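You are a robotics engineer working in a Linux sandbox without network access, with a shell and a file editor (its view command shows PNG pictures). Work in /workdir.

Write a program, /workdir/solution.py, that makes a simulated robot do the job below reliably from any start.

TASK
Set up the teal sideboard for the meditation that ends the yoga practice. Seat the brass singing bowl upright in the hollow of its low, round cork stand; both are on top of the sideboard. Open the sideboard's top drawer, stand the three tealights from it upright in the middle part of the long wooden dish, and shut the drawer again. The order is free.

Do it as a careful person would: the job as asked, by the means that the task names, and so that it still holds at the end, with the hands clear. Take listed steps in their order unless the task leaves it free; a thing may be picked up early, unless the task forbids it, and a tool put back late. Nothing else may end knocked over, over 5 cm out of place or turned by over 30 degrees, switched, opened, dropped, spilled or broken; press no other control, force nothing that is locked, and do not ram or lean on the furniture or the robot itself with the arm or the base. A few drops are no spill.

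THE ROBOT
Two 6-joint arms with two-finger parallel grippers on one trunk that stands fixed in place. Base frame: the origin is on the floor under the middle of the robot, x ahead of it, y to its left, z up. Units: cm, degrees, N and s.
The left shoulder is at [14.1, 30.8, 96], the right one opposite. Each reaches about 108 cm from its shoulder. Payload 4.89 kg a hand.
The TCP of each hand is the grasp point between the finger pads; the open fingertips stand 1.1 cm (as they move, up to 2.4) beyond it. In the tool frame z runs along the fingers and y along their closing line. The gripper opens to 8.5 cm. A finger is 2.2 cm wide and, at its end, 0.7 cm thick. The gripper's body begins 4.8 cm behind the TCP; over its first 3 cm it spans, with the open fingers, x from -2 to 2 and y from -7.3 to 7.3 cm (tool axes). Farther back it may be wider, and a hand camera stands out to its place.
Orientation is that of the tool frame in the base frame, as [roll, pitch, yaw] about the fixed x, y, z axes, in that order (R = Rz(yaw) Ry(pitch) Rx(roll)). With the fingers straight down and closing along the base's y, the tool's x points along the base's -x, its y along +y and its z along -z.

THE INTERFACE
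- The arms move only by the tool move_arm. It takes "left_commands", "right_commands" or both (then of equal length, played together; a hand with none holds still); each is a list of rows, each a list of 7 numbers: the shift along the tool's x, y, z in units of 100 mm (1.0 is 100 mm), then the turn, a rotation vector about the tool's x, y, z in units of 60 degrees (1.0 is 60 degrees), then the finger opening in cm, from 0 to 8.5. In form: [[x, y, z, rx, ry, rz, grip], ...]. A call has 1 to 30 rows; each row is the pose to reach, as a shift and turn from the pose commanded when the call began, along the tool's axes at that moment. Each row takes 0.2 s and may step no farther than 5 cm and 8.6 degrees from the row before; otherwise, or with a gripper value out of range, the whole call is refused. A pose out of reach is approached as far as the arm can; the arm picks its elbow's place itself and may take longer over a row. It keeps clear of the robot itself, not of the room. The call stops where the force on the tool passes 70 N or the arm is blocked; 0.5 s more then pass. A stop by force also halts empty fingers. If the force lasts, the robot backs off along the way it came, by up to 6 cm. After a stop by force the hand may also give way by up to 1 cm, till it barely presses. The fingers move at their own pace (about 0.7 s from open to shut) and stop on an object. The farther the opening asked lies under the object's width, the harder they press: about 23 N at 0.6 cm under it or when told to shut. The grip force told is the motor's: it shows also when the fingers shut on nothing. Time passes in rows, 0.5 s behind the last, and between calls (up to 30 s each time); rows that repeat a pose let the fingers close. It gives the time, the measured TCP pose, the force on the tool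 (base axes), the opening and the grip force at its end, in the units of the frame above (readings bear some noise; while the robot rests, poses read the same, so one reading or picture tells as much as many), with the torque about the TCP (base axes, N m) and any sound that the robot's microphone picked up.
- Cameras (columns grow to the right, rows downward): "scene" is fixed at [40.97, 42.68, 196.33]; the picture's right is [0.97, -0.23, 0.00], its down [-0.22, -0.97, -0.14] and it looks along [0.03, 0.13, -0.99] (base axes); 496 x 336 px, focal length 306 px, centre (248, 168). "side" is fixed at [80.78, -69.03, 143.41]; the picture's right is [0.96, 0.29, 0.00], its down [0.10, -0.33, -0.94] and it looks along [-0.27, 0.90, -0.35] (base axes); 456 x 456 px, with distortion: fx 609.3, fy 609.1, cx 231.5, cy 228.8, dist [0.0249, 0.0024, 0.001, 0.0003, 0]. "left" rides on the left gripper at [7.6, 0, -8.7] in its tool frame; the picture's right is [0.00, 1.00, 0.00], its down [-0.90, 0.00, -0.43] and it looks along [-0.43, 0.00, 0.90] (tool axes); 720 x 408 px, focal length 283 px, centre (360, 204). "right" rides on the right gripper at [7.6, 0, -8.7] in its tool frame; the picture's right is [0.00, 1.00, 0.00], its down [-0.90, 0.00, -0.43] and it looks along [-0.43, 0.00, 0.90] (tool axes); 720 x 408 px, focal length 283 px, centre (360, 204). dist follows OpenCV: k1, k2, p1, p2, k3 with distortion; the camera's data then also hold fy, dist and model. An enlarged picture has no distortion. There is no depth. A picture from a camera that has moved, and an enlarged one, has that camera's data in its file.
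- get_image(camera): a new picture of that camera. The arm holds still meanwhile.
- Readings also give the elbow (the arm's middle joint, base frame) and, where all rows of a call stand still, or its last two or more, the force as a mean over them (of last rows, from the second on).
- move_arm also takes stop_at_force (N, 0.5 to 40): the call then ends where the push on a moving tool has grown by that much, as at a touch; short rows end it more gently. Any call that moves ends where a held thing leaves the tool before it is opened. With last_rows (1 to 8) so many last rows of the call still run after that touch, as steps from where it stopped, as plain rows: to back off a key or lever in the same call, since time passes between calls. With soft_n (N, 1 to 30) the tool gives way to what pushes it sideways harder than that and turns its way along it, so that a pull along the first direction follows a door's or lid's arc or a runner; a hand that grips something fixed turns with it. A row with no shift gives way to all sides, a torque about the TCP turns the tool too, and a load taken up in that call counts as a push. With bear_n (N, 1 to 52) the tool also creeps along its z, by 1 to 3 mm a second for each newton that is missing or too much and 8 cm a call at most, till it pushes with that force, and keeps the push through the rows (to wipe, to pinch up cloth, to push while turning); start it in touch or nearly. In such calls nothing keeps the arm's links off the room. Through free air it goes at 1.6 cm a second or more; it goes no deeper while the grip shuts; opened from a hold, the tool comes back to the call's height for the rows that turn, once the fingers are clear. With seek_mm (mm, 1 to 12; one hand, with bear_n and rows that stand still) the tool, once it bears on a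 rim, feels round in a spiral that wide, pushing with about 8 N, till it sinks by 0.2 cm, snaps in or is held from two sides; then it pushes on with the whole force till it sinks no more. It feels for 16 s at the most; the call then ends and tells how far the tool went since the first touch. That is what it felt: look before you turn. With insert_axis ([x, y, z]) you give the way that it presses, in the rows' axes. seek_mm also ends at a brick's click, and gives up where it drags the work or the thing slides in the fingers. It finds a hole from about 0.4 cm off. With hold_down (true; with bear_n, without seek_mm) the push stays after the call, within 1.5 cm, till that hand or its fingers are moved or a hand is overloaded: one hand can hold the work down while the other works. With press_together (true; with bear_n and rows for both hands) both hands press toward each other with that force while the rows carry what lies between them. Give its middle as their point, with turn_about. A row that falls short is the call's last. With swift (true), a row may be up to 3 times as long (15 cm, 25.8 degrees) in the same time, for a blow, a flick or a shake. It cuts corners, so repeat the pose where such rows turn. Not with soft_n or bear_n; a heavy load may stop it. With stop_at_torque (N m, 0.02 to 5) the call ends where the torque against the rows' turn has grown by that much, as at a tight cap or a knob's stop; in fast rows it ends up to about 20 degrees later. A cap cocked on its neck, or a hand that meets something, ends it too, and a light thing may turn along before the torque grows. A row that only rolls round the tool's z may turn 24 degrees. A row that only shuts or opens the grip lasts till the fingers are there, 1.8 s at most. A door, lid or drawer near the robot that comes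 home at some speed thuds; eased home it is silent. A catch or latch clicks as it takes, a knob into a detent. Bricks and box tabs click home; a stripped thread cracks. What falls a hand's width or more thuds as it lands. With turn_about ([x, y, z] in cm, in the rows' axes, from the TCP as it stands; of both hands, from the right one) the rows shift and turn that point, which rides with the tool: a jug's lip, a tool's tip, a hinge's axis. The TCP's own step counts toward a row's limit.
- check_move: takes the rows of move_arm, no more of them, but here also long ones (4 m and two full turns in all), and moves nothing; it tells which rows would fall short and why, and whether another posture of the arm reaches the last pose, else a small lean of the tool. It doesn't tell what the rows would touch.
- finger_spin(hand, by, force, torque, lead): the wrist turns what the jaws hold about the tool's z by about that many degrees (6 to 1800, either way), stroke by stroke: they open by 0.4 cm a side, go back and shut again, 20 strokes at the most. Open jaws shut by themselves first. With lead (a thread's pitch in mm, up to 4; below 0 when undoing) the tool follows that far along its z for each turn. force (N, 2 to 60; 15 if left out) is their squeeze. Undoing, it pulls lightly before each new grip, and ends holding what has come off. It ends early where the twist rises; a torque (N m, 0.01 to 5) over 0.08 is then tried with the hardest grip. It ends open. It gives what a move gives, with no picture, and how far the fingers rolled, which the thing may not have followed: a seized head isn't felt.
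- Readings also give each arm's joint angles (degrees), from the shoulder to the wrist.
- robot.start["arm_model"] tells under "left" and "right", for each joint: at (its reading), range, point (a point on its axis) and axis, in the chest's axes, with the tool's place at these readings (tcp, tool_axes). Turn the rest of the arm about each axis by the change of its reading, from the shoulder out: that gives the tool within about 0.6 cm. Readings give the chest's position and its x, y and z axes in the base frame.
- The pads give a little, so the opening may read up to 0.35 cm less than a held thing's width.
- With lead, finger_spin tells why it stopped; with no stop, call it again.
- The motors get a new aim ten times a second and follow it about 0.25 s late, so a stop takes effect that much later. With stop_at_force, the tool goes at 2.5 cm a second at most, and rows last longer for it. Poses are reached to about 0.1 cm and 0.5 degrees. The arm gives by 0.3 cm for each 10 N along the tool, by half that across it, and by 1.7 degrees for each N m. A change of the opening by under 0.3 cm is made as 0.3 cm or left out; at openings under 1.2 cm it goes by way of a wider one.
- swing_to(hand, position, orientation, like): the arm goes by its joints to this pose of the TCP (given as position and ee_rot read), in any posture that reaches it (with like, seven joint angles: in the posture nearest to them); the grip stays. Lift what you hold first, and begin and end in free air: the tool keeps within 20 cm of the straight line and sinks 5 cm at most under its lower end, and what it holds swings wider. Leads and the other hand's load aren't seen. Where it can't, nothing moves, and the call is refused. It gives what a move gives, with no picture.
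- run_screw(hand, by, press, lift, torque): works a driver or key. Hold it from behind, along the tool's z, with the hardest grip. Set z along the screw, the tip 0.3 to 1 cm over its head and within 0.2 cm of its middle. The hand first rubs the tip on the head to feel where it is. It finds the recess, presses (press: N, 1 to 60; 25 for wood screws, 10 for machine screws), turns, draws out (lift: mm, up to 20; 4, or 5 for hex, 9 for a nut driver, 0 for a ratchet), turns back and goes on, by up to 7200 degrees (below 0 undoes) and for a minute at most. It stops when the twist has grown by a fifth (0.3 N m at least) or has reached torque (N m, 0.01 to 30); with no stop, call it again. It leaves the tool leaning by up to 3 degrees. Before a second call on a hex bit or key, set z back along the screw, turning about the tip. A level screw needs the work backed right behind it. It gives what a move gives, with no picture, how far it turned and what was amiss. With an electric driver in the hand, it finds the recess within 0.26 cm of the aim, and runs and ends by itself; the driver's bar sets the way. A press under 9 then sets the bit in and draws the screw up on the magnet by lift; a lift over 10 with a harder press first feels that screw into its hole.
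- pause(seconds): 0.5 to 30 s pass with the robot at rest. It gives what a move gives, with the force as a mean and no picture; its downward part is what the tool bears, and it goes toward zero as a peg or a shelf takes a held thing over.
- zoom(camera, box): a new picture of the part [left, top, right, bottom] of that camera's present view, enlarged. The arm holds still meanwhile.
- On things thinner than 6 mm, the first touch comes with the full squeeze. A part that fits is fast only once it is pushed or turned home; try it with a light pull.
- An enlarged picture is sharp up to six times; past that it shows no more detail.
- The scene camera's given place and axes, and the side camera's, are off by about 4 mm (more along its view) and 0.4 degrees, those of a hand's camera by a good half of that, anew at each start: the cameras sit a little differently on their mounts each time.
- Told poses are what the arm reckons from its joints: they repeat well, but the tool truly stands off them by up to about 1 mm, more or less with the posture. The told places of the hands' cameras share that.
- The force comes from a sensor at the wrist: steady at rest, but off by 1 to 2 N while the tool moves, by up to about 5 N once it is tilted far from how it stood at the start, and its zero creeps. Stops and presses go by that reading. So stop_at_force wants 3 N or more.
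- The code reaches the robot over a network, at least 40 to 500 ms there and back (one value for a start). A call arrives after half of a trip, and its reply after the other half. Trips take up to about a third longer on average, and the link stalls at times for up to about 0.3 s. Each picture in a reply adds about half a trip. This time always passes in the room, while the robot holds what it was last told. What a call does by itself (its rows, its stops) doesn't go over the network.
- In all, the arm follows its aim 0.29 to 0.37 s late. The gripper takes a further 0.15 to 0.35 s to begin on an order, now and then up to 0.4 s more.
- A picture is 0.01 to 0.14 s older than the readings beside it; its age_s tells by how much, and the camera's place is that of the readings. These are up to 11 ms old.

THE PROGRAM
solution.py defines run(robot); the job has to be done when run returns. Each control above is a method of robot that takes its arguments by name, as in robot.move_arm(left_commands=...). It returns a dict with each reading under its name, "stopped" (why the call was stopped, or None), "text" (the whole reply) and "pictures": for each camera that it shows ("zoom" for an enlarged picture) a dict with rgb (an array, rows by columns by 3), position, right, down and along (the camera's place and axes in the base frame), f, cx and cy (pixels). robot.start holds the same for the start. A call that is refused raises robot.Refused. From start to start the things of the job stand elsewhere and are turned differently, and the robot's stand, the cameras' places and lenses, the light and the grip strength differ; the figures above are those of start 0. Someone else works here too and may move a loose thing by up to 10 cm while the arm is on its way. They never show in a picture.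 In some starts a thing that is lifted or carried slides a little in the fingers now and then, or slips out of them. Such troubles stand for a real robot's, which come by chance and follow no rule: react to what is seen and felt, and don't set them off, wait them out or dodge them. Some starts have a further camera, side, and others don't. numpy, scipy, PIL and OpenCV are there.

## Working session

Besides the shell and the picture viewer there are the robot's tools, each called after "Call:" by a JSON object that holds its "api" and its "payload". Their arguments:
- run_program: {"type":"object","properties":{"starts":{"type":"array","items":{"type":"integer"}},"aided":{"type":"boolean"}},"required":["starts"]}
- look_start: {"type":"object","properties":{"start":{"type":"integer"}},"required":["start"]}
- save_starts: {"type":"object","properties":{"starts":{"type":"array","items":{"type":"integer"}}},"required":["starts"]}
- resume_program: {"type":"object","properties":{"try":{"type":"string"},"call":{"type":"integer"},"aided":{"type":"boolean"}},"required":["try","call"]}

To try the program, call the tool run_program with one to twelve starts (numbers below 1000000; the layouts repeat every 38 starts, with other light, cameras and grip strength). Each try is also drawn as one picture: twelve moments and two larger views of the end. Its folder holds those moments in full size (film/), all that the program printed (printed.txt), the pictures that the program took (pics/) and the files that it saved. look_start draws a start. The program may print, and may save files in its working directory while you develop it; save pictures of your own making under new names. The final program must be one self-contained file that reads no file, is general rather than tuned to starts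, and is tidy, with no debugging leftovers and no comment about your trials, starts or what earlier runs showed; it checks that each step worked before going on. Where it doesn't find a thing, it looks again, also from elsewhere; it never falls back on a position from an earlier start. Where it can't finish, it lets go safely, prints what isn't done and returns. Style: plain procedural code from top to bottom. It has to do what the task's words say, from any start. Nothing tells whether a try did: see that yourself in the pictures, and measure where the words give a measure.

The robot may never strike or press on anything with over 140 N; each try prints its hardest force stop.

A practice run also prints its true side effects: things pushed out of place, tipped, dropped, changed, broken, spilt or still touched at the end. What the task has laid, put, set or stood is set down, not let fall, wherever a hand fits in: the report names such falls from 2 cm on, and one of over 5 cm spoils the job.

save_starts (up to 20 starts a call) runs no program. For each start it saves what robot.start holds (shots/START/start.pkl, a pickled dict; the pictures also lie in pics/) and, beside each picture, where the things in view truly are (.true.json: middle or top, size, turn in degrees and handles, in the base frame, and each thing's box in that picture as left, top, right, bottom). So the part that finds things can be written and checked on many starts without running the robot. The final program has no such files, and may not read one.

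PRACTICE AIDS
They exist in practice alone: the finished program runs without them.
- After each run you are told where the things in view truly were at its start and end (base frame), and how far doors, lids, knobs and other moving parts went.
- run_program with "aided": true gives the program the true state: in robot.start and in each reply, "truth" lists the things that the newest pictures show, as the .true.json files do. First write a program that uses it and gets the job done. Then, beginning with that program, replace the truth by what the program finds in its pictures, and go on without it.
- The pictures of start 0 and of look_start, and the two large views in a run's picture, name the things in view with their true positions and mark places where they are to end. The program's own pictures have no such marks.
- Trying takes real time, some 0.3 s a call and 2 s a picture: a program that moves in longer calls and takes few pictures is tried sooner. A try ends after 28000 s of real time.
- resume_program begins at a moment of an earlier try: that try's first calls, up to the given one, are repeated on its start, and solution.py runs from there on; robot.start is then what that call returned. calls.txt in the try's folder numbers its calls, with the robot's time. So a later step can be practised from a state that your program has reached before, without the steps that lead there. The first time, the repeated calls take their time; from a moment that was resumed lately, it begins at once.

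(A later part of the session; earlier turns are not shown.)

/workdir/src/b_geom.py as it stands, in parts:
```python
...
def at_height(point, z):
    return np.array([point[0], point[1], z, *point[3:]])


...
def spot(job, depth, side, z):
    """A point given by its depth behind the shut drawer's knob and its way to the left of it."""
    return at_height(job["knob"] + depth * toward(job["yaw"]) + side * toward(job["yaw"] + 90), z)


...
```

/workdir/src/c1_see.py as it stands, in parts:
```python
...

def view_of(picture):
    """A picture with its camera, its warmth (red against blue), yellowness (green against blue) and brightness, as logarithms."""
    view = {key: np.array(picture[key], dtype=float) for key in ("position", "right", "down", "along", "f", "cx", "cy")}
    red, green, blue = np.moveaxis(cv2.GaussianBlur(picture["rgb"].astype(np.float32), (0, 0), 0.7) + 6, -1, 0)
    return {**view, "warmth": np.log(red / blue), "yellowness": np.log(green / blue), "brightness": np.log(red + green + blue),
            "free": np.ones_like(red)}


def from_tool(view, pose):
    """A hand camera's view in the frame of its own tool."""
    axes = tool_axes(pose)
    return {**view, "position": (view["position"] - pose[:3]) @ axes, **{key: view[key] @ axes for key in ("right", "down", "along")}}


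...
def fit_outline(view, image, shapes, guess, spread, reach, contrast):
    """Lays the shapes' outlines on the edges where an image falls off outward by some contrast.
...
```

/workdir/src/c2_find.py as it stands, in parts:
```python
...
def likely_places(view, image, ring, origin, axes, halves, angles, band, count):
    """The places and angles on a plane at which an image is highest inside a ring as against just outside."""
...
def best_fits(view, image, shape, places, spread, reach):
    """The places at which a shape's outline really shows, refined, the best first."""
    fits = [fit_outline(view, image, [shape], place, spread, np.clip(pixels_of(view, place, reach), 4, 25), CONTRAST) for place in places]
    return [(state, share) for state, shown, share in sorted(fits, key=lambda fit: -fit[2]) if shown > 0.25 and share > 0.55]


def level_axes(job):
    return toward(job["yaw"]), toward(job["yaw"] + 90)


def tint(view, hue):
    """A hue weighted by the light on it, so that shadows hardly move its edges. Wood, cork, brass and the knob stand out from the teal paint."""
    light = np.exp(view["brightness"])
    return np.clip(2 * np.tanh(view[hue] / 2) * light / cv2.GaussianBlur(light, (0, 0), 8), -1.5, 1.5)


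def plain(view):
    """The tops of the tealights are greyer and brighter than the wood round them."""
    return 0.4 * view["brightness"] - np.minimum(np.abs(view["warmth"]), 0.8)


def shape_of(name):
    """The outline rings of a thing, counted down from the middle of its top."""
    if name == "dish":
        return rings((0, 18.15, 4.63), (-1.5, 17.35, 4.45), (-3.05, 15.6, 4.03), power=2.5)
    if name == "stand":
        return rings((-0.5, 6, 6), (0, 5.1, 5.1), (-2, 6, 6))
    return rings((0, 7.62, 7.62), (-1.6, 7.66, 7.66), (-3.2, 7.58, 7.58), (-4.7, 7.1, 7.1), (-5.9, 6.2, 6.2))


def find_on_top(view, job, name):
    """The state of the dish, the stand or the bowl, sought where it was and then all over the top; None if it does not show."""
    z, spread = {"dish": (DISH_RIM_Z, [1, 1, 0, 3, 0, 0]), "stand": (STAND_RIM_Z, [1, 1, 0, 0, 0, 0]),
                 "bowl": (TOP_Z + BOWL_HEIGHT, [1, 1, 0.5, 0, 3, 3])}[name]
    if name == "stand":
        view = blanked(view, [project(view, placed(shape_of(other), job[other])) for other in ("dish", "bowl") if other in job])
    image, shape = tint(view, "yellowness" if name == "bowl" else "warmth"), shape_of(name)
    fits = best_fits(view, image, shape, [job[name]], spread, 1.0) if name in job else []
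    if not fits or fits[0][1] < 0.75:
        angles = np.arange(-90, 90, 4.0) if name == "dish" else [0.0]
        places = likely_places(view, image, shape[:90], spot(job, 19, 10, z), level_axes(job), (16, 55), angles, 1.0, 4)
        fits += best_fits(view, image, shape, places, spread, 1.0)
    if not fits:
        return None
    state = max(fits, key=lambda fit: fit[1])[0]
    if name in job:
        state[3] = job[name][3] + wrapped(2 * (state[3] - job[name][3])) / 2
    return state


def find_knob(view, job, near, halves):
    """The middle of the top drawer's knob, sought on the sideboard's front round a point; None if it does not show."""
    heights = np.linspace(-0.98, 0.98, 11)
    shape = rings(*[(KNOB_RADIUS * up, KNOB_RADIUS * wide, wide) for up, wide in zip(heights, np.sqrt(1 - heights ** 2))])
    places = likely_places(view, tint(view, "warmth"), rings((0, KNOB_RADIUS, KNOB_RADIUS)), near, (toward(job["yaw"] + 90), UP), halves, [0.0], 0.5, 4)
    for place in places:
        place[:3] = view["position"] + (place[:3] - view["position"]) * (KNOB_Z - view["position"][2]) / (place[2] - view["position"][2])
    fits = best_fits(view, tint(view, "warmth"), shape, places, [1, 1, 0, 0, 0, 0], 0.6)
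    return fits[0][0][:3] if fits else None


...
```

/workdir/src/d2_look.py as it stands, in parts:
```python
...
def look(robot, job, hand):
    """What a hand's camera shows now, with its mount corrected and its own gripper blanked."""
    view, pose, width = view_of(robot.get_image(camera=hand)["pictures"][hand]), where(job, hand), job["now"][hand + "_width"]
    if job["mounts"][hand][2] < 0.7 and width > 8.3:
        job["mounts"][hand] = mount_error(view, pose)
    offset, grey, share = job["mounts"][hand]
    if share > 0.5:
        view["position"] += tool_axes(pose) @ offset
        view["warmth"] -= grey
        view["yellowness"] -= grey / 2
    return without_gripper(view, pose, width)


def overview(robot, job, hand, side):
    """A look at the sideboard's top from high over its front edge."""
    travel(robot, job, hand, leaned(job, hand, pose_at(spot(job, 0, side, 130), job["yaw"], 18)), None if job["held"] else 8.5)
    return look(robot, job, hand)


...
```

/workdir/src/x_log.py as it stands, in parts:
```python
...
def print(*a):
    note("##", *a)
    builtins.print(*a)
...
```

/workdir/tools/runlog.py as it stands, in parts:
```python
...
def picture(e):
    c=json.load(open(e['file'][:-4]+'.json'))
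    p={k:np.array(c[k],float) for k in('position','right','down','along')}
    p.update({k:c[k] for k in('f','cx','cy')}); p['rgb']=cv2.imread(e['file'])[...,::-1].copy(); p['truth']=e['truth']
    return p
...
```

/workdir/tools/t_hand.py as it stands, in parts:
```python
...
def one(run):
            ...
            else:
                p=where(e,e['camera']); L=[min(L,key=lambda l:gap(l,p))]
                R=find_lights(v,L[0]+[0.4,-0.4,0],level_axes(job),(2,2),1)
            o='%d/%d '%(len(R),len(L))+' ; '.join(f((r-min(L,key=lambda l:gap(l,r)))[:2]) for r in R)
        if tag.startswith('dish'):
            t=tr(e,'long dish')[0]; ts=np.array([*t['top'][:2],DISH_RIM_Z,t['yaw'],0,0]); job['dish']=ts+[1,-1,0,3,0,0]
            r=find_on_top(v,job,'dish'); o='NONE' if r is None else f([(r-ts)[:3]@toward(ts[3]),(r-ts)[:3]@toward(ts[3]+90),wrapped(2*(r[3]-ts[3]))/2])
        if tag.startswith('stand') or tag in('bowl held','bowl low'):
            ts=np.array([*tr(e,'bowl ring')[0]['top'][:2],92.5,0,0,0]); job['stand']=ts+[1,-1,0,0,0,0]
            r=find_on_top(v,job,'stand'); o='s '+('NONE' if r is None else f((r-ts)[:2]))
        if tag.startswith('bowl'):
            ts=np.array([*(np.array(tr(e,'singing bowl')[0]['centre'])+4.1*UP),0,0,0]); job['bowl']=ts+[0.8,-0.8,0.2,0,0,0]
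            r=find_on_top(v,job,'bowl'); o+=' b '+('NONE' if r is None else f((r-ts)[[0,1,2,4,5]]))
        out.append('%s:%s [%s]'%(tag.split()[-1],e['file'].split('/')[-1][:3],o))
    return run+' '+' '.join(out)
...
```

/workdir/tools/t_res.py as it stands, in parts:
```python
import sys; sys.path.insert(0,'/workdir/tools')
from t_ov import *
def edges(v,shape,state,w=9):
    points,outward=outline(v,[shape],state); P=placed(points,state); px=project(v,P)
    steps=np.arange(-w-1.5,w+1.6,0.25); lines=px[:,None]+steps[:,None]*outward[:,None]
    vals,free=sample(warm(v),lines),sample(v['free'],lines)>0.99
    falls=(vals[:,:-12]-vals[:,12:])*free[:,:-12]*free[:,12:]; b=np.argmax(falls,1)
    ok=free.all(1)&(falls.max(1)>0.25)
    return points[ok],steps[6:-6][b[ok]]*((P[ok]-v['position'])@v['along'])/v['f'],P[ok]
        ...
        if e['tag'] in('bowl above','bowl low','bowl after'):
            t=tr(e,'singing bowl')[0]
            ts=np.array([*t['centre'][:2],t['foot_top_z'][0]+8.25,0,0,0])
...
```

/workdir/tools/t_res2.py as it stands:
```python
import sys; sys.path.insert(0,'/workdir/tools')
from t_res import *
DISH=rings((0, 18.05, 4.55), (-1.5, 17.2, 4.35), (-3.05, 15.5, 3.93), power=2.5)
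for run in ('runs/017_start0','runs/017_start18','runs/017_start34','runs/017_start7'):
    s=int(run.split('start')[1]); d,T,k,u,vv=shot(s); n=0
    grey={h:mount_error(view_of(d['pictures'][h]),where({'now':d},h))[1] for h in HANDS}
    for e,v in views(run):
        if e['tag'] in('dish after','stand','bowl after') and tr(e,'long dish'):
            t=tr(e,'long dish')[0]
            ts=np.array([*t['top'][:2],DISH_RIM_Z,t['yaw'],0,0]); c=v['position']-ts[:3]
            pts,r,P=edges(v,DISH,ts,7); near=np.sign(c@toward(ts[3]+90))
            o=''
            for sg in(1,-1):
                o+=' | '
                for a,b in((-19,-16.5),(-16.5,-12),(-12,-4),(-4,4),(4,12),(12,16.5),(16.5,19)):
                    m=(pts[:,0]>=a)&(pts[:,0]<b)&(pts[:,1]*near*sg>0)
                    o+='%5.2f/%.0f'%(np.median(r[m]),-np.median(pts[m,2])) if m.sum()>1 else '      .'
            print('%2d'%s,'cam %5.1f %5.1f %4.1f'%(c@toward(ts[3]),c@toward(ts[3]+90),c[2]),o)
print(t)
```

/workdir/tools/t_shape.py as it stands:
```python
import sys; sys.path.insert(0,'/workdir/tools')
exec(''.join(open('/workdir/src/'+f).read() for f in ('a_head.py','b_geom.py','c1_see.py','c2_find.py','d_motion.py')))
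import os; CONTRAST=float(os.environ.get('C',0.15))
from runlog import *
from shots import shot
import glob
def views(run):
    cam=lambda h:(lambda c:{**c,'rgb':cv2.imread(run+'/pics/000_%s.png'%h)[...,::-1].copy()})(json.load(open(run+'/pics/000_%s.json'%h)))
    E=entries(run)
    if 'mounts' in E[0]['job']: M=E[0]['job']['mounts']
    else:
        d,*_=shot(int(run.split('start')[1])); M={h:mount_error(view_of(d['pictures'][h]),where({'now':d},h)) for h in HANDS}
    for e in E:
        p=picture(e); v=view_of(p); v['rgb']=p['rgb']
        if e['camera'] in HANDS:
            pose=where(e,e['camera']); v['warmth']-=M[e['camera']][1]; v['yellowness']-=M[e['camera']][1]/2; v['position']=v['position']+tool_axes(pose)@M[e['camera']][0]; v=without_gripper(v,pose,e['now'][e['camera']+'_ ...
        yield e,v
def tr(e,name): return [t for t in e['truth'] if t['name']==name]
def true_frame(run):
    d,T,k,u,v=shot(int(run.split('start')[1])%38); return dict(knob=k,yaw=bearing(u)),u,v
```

View /workdir/view/m.png

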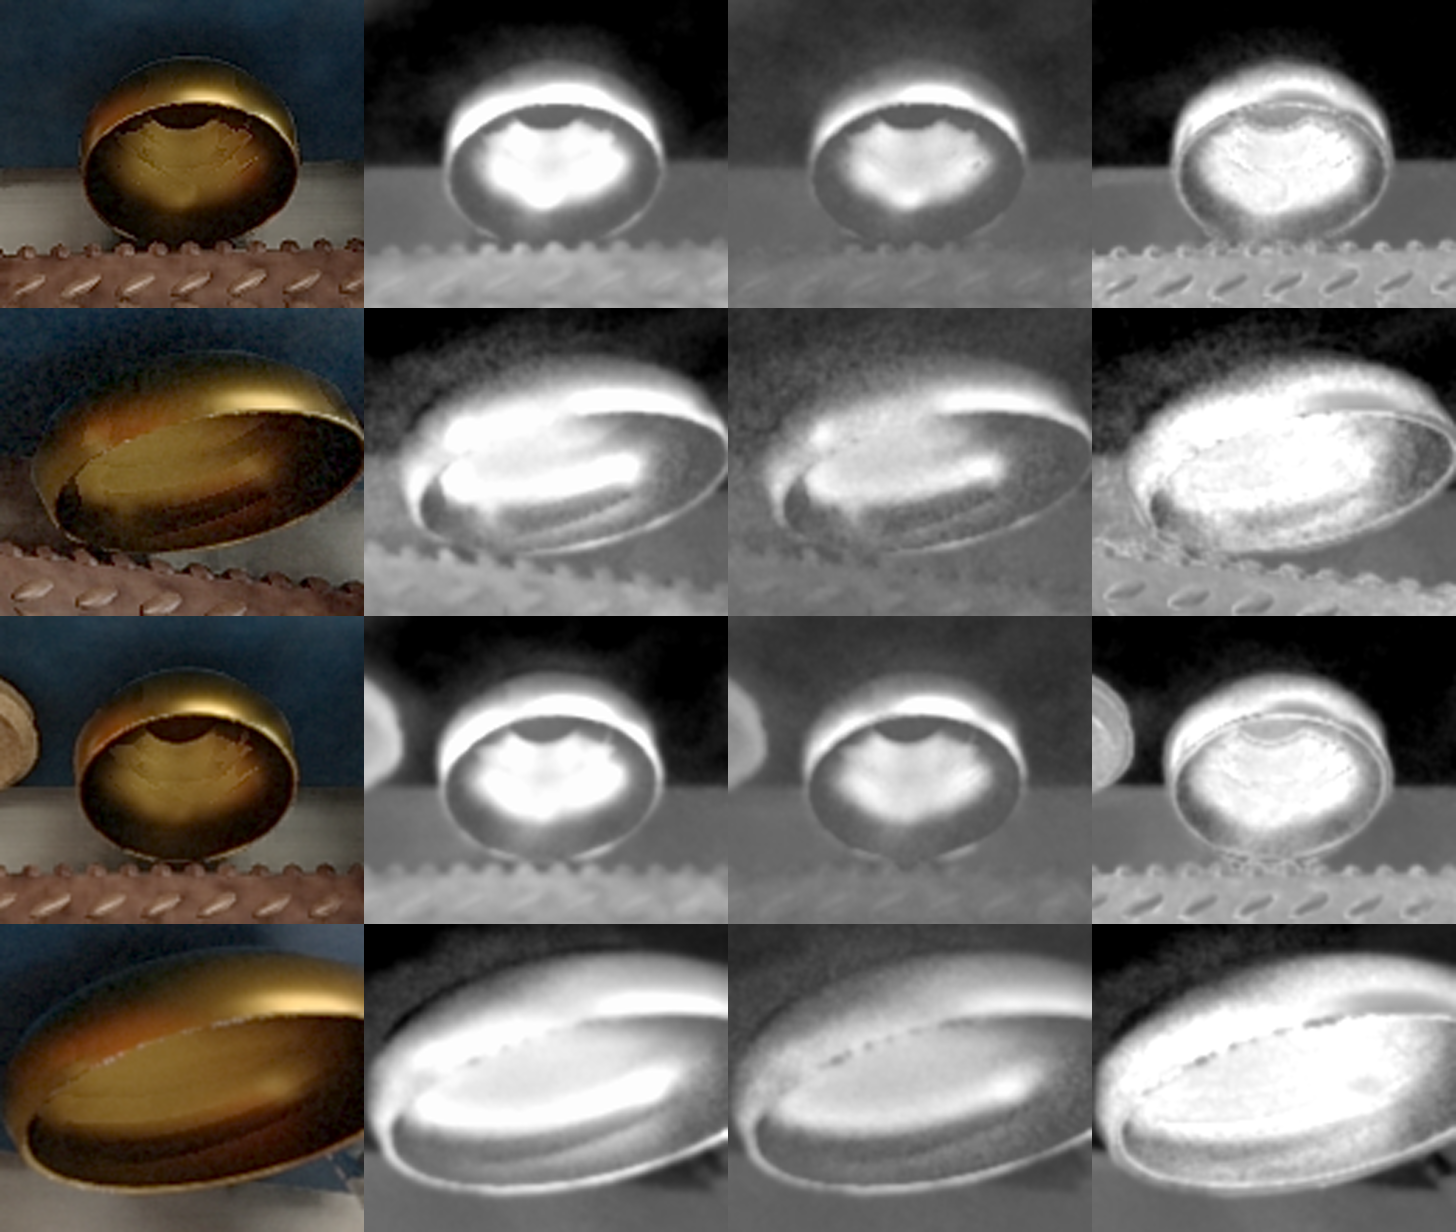

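```bash
cd /workdir; python3 - <<'E'
s=open('src/c1_see.py').read()
old=s[s.index('def view_of'):s.index('def from_tool')]
new='''def view_of(picture):
    """A picture with its camera, its warmth (red against blue) and its brightness, both as logarithms."""
    view = {key: np.array(picture[key], dtype=float) for key in ("position", "right", "down", "along", "f", "cx", "cy")}
    red, green, blue = np.moveaxis(cv2.GaussianBlur(picture["rgb"].astype(np.float32), (0, 0), 0.7) + 6, -1, 0)
    return {**view, "warmth": np.log(red / blue), "brightness": np.log(red + green + blue), "free": np.ones_like(red)}


'''
s=s.replace(old,new); open('src/c1_see.py','w').write(s)
s=open('src/c2_find.py').read()
old=s[s.index('def tint(view'):s.index('def plain')]
new='''def tint(view):
    """Wood, cork and the knob are warmer than the teal paint. Weighted by the light, warmth keeps its edges where shadows fall."""
    light = np.exp(view["brightness"])
    return np.clip(2 * np.tanh(view["warmth"] / 2) * light / cv2.GaussianBlur(light, (0, 0), 8), -1.5, 1.5)


def brassy(view):
    """Brass is warm even where it mirrors the dark."""
    return np.clip(view["warmth"], -0.8, 1.0)


'''
s=s.replace(old,new)
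s=s.replace('tint(view, "yellowness" if name == "bowl" else "warmth")','brassy(view) if name == "bowl" else tint(view)').replace('tint(view, "warmth")','tint(view)')
open('src/c2_find.py','w').write(s)
s=open('src/d2_look.py').read()
s=s.replace('''        view["yellowness"] -= grey / 2\n''','')
open('src/d2_look.py','w').write(s)
s=open('tools/t_shape.py').read()
s=s.replace(" v['yellowness']-=M[e['camera']][1]/2;","")
open('tools/t_shape.py','w').write(s)
E
sed -i 's/warm(v)/(brassy(v) if shape is BOWL else tint(v))/' tools/t_res.py
for c in 0.12 0.2; do C=$c OMP_NUM_THREADS=1 python3 tools/t_over.py runs/020_start{13,18,21,27,62,75} | grep -o " b .* s " | tr '\n' '|'; echo; done; sed -i "/grey={h/d" tools/t_hand.py tools/t_res.py tools/t_res2.py; C=0.12 OMP_NUM_THREADS=1 python3 tools/t_hand.py dish,stand,bowl runs/017_start* runs/015_start25; python3 tools/t_res.py | awk 'NR%4==2'
```

```text
 b NONE[] s | b 0.4[0.6]z97.5 t13 s | b 0.8[0.91]z98.7 t4 s | b 0.3[0.97]z99.5 t6 s | b 0.3[0.97]z99.5 t6 s | b 0.4[0.99]z99.2 t5 s | b NONE[] s | b 0.6[1.0,0.56]z99.3 t5 s | b 1.2[0.95]z98.6 t3 s | b 0.1[0.93]z99.0 t6 s | b 1.2[0.64]z98.4 t9 s | b 0.3[0.93]z99.1 t5 s | b NONE[] s | b NONE[] s | b 0.7[0.94]z99.1 t6 s | b 0.7[0.99]z98.5 t7 s | b 0.3[1.0]z98.6 t5 s | b 0.5[0.94]z98.7 t5 s |
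 b NONE[] s | b NONE[] s | b 0.8[0.89]z98.6 t4 s | b 0.3[0.97]z99.5 t6 s | b 0.3[0.97]z99.5 t6 s | b 0.4[0.99]z99.2 t5 s | b NONE[] s | b 0.5[1.0,1.0]z99.3 t4 s | b 1.2[0.95]z98.6 t3 s | b 0.2[0.85]z98.9 t6 s | b 0.4[0.8]z98.8 t6 s | b 0.5[0.91]z98.9 t5 s | b 0.4[0.92]z99.0 t5 s | b 0.8[0.86]z98.4 t22 s | b 0.7[0.91]z99.1 t6 s | b 0.5[0.98,0.98]z98.6 t7 s | b 0.3[1.0]z98.6 t6 s | b 0.5[0.94]z98.7 t5 s |
runs/017_start0 held:044 [-0.11 -0.18 -0.39] held:046 [-0.05 -0.19 -0.30] after:055 [-0.09 -0.17 -0.16] held:089 [-0.01 -0.01 -0.35] held:091 [0.00 -0.02 -0.38] after:099 [-0.05 -0.02 -0.10] stand:136 [s -0.09 0.11] stand:147 [s -0.15 0.05] above:149 [ b 0.01 0.03 -0.19 1.57 -0.40] above:153 [ b 0.01 0.07 -0.14 1.19 -0.24] low:156 [s 0.21 -0.09 b 0.02 0.08 -0.42 2.30 -1.79] held:159 [s 0.17 -0.08 b -0.23 -0.02 -0.03 -0.88 -2.56] over:162 [ b -0.17 3.66 -7.36 -3.67 11.85] after:167 [ b -0.02 0.07 0.03 -2.34 0.55]
runs/017_start18 held:044 [-0.03 -0.09 -0.30] held:046 [0.00 -0.14 -0.26] after:055 [-0.06 -0.09 -0.35] held:073 [-0.05 -0.13 -0.47] held:075 [-0.07 -0.12 -0.49] after:083 [0.04 -0.14 -0.39] held:118 [-0.19 -0.06 -0.55] held:120 [-0.11 -0.08 -0.42] after:128 [0.03 -0.06 -0.36] stand:148 [s -0.08 0.14] stand:159 [s -0.08 0.17] above:161 [ b 0.01 0.10 -0.04 0.91 -0.08] above:164 [ b 0.01 0.09 -0.09 0.72 -0.76] low:168 [s 0.07 -0.14 b 0.07 0.10 -0.49 -1.39 -2.82] held:171 [s 0.12 -0.11 b 1.74 1.59 -6.49 13.53 8.29] over:173 [ b 1.94 2.39 -6.55 5.17 10.37] after:179 [ b 0.00 0.20 -0.10 -1.43 1.25]
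runs/017_start34 held:040 [-0.03 -0.01 0.33] held:042 [0.03 -0.04 0.32] after:051 [-0.01 -0.01 0.28] held:069 [0.00 -0.06 0.19] held:071 [-0.00 -0.03 0.13] after:080 [0.03 -0.03 0.19] held:097 [0.07 -0.07 0.18] held:100 [0.09 -0.11 0.24] after:108 [0.00 -0.05 0.16] stand:128 [s 0.00 0.02] stand:139 [s -0.12 -0.07] above:142 [ b -0.01 -0.05 -0.02 -0.49 -0.15] above:145 [ b -0.03 -0.06 -0.06 -0.18 -0.68] low:148 [s -0.02 -0.35 b 0.02 -0.06 -0.50 -0.57 -2.93] held:152 [s 0.08 -0.33 b -0.06 -0.09 -0.58 0.57 -5.28] over:154 [ b NONE] after:160 [ b 0.00 -0.12 0.05 0.68 1.35]
runs/017_start7 held:041 [0.02 -0.07 0.16] held:043 [0.05 -0.09 0.24] after:052 [-0.01 -0.09 0.09] held:073 [-0.11 -0.21 0.08] held:076 [-0.13 -0.20 0.08] after:084 [-0.04 -0.14 -0.03] stand:152 [s -0.04 0.05] stand:163 [s -0.03 0.09] above:165 [ b 0.02 -0.00 -0.16 0.22 -1.00] above:168 [ b 0.04 0.03 -0.18 0.43 -0.55] low:172 [s 0.15 -0.17 b 0.06 0.04 -0.46 -0.01 -2.82] held:175 [s 0.16 -0.14 b 0.10 0.12 -0.68 -2.24 -3.64] over:177 [ b NONE] after:183 [ b 0.02 0.13 -0.05 -1.76 1.12]
runs/015_start25 above:053 [ b 0.02 -0.04 -0.21 2.23 -1.86] above:057 [ b -0.01 -0.00 -0.12 1.30 -1.23] low:060 [s -0.03 -0.35 b -0.05 0.00 -0.47 -0.16 -4.51] held:064 [s 0.02 -0.31 b -0.06 0.13 -0.55 -1.42 -4.24] over:067 [ b -0.13 0.12 -0.41 -2.56 -4.46] after:073 [ b 0.00 0.08 0.10 -1.14 2.10]
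0 above yaw  -90 cam -109  7.8 15.1  0.10  0.13  0.10  0.04     .     .     . -0.09 -0.01 -0.04 -0.03  0.06 | -0 -0 -0 -0 . . . 2 2 -0 -0 -0
18 above yaw -174 cam -109  7.9 14.2  0.08  0.14  0.18  0.11     .     .     . -0.10 -0.08 -0.09 -0.08  0.01 | -0 -0 -0 -0 . . . 1 2 -0 -0 -0
34 above yaw -176 cam -109  8.0 14.4  0.03 -0.04 -0.09 -0.12     .     .     .  0.03  0.08  0.05  0.03  0.05 | -0 -0 -0 -0 . . . 2 2 -0 -0 -0
7 above yaw  -90 cam -109  7.6 14.9  0.00  0.03  0.00 -0.04     .     .     . -0.07 -0.01 -0.05 -0.03  0.00 | -0 -0 -0 -0 . . . -0 2 -0 -0 -0
25 above yaw  176 cam -110  7.7 14.9  0.07  0.12  0.15  0.05     .     .     .  0.00  0.04 -0.04 -0.03  0.03 | -0 -0 -0 -0 . . . 1 2 -0 -0 -0
```

```bash
cd /workdir; cat > tools/t_res3.py <<'E'
import sys; sys.path.insert(0,'/workdir/tools')
from t_res import *
import t_res
BOWL=t_res.BOWL=shape_of('bowl')
acc={}
for run in glob.glob('runs/020_start*'):
    for e,v in views(run):
        if e['tag'].startswith('overview') and tr(e,'singing bowl') and tr(e,'bowl ring'):
            t=tr(e,'singing bowl')[0]; s=np.array([*tr(e,'bowl ring')[0]['top'][:2],92.5,0,0,0])
            st,_,sh=fit_outline(v,tint(v),[shape_of('stand')],s,[1,1,0,0,0,0],5,0.12)
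            ts=np.array([*t['centre'][:2],98.7,0,0,0]); ts[:2]+=(st-s)[:2]*0.85
            pts,r,P=edges(v,BOWL,ts,5)
            for p,x in zip(pts,r): acc.setdefault(round(p[2]),[]).append(x)
for k in sorted(acc): print(k,len(acc[k]),np.round(np.percentile(acc[k],[25,50,75]),2))
E
python3 tools/t_res3.py
```

```text
-6 316 [-0.59 -0.43 -0.3 ]
-5 450 [-0.32 -0.17  0.  ]
-4 73 [-0.04  0.05  0.19]
-3 219 [-0.07  0.05  0.19]
-2 107 [-0.05  0.05  0.19]
-1 73 [0.04 0.16 0.31]
0 979 [-0.21 -0.05  0.15]
```

```bash
cd /workdir; python3 - <<'E'
s=open('src/c2_find.py').read()
s=s.replace("(-4.7, 7.1, 7.1), (-5.9, 6.2, 6.2))","(-4.7, 6.95, 6.95), (-5.9, 5.6, 5.6))")
s=s.replace('''        places = likely_places(view, image, shape[:90], spot(job, 19, 10, z), level_axes(job), (16, 55), angles, 1.0, 4)
        fits += best_fits(view, image, shape, places, spread, 1.0)
''','''        sunk = 3.0 if name == "bowl" else 0.0
        places = likely_places(view, image, shape[:90] * (1 + sunk / 20), spot(job, 19, 10, z - sunk), level_axes(job), (16, 55), angles, 1.0, 4)
        fits += best_fits(view, image, shape, [at_height(place, z) for place in places], spread, 1.0 + sunk / 2)
''')
s=s.replace("CONTRAST","0.12")
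open('src/c2_find.py','w').write(s)
E
python3 tools/t_res3.py | head -3;  OMP_NUM_THREADS=1 python3 tools/t_over.py runs/020_start* | grep -o " b .* s " | tr '\n' '|'
```

```text
-6 54 [-0.75 -0.39 -0.12]
-5 637 [-0.24 -0.1   0.04]
-4 74 [0.   0.1  0.23]
 b 0.1[1.0,1.0,1.0]z99.2 t3 s | b 0.4[1.0,1.0,1.0]z99.4 t4 s | b 0.4[0.99,0.99,0.99]z99.0 t5 s | b 0.1[0.93,0.91]z99.1 t3 s | b 0.1[0.9,0.89]z99.3 t6 s | b 0.6[0.89]z98.5 t3 s | b 0.3[0.96,0.95,0.95]z99.3 t4 s | b 0.2[0.97,0.97,0.97]z99.5 t5 s | b 0.4[1.0,1.0,1.0]z98.9 t2 s | b 0.7[0.97,0.94]z98.7 t1 s | b 0.4[0.99,0.99]z99.3 t3 s | b 1.3[1.0,1.0]z98.1 t0 s | b 0.0[0.93]z98.9 t5 s | b 0.3[0.87]z98.6 t4 s | b 0.8[0.93,0.91]z98.3 t2 s | b 0.5[0.98,0.98,0.98]z98.8 t2 s | b 0.6[1.0,1.0,1.0]z99.0 t2 s | b 0.5[1.0,1.0]z98.7 t3 s | b 0.4[0.98,0.98]z98.7 t3 s | b 0.5[0.82,0.81]z98.8 t3 s | b 0.5[0.96,0.96]z98.9 t4 s | b 0.4[1.0,1.0,1.0]z98.4 t4 s | b 0.2[1.0]z98.6 t4 s | b 0.6[1.0,1.0]z98.3 t2 s |
```

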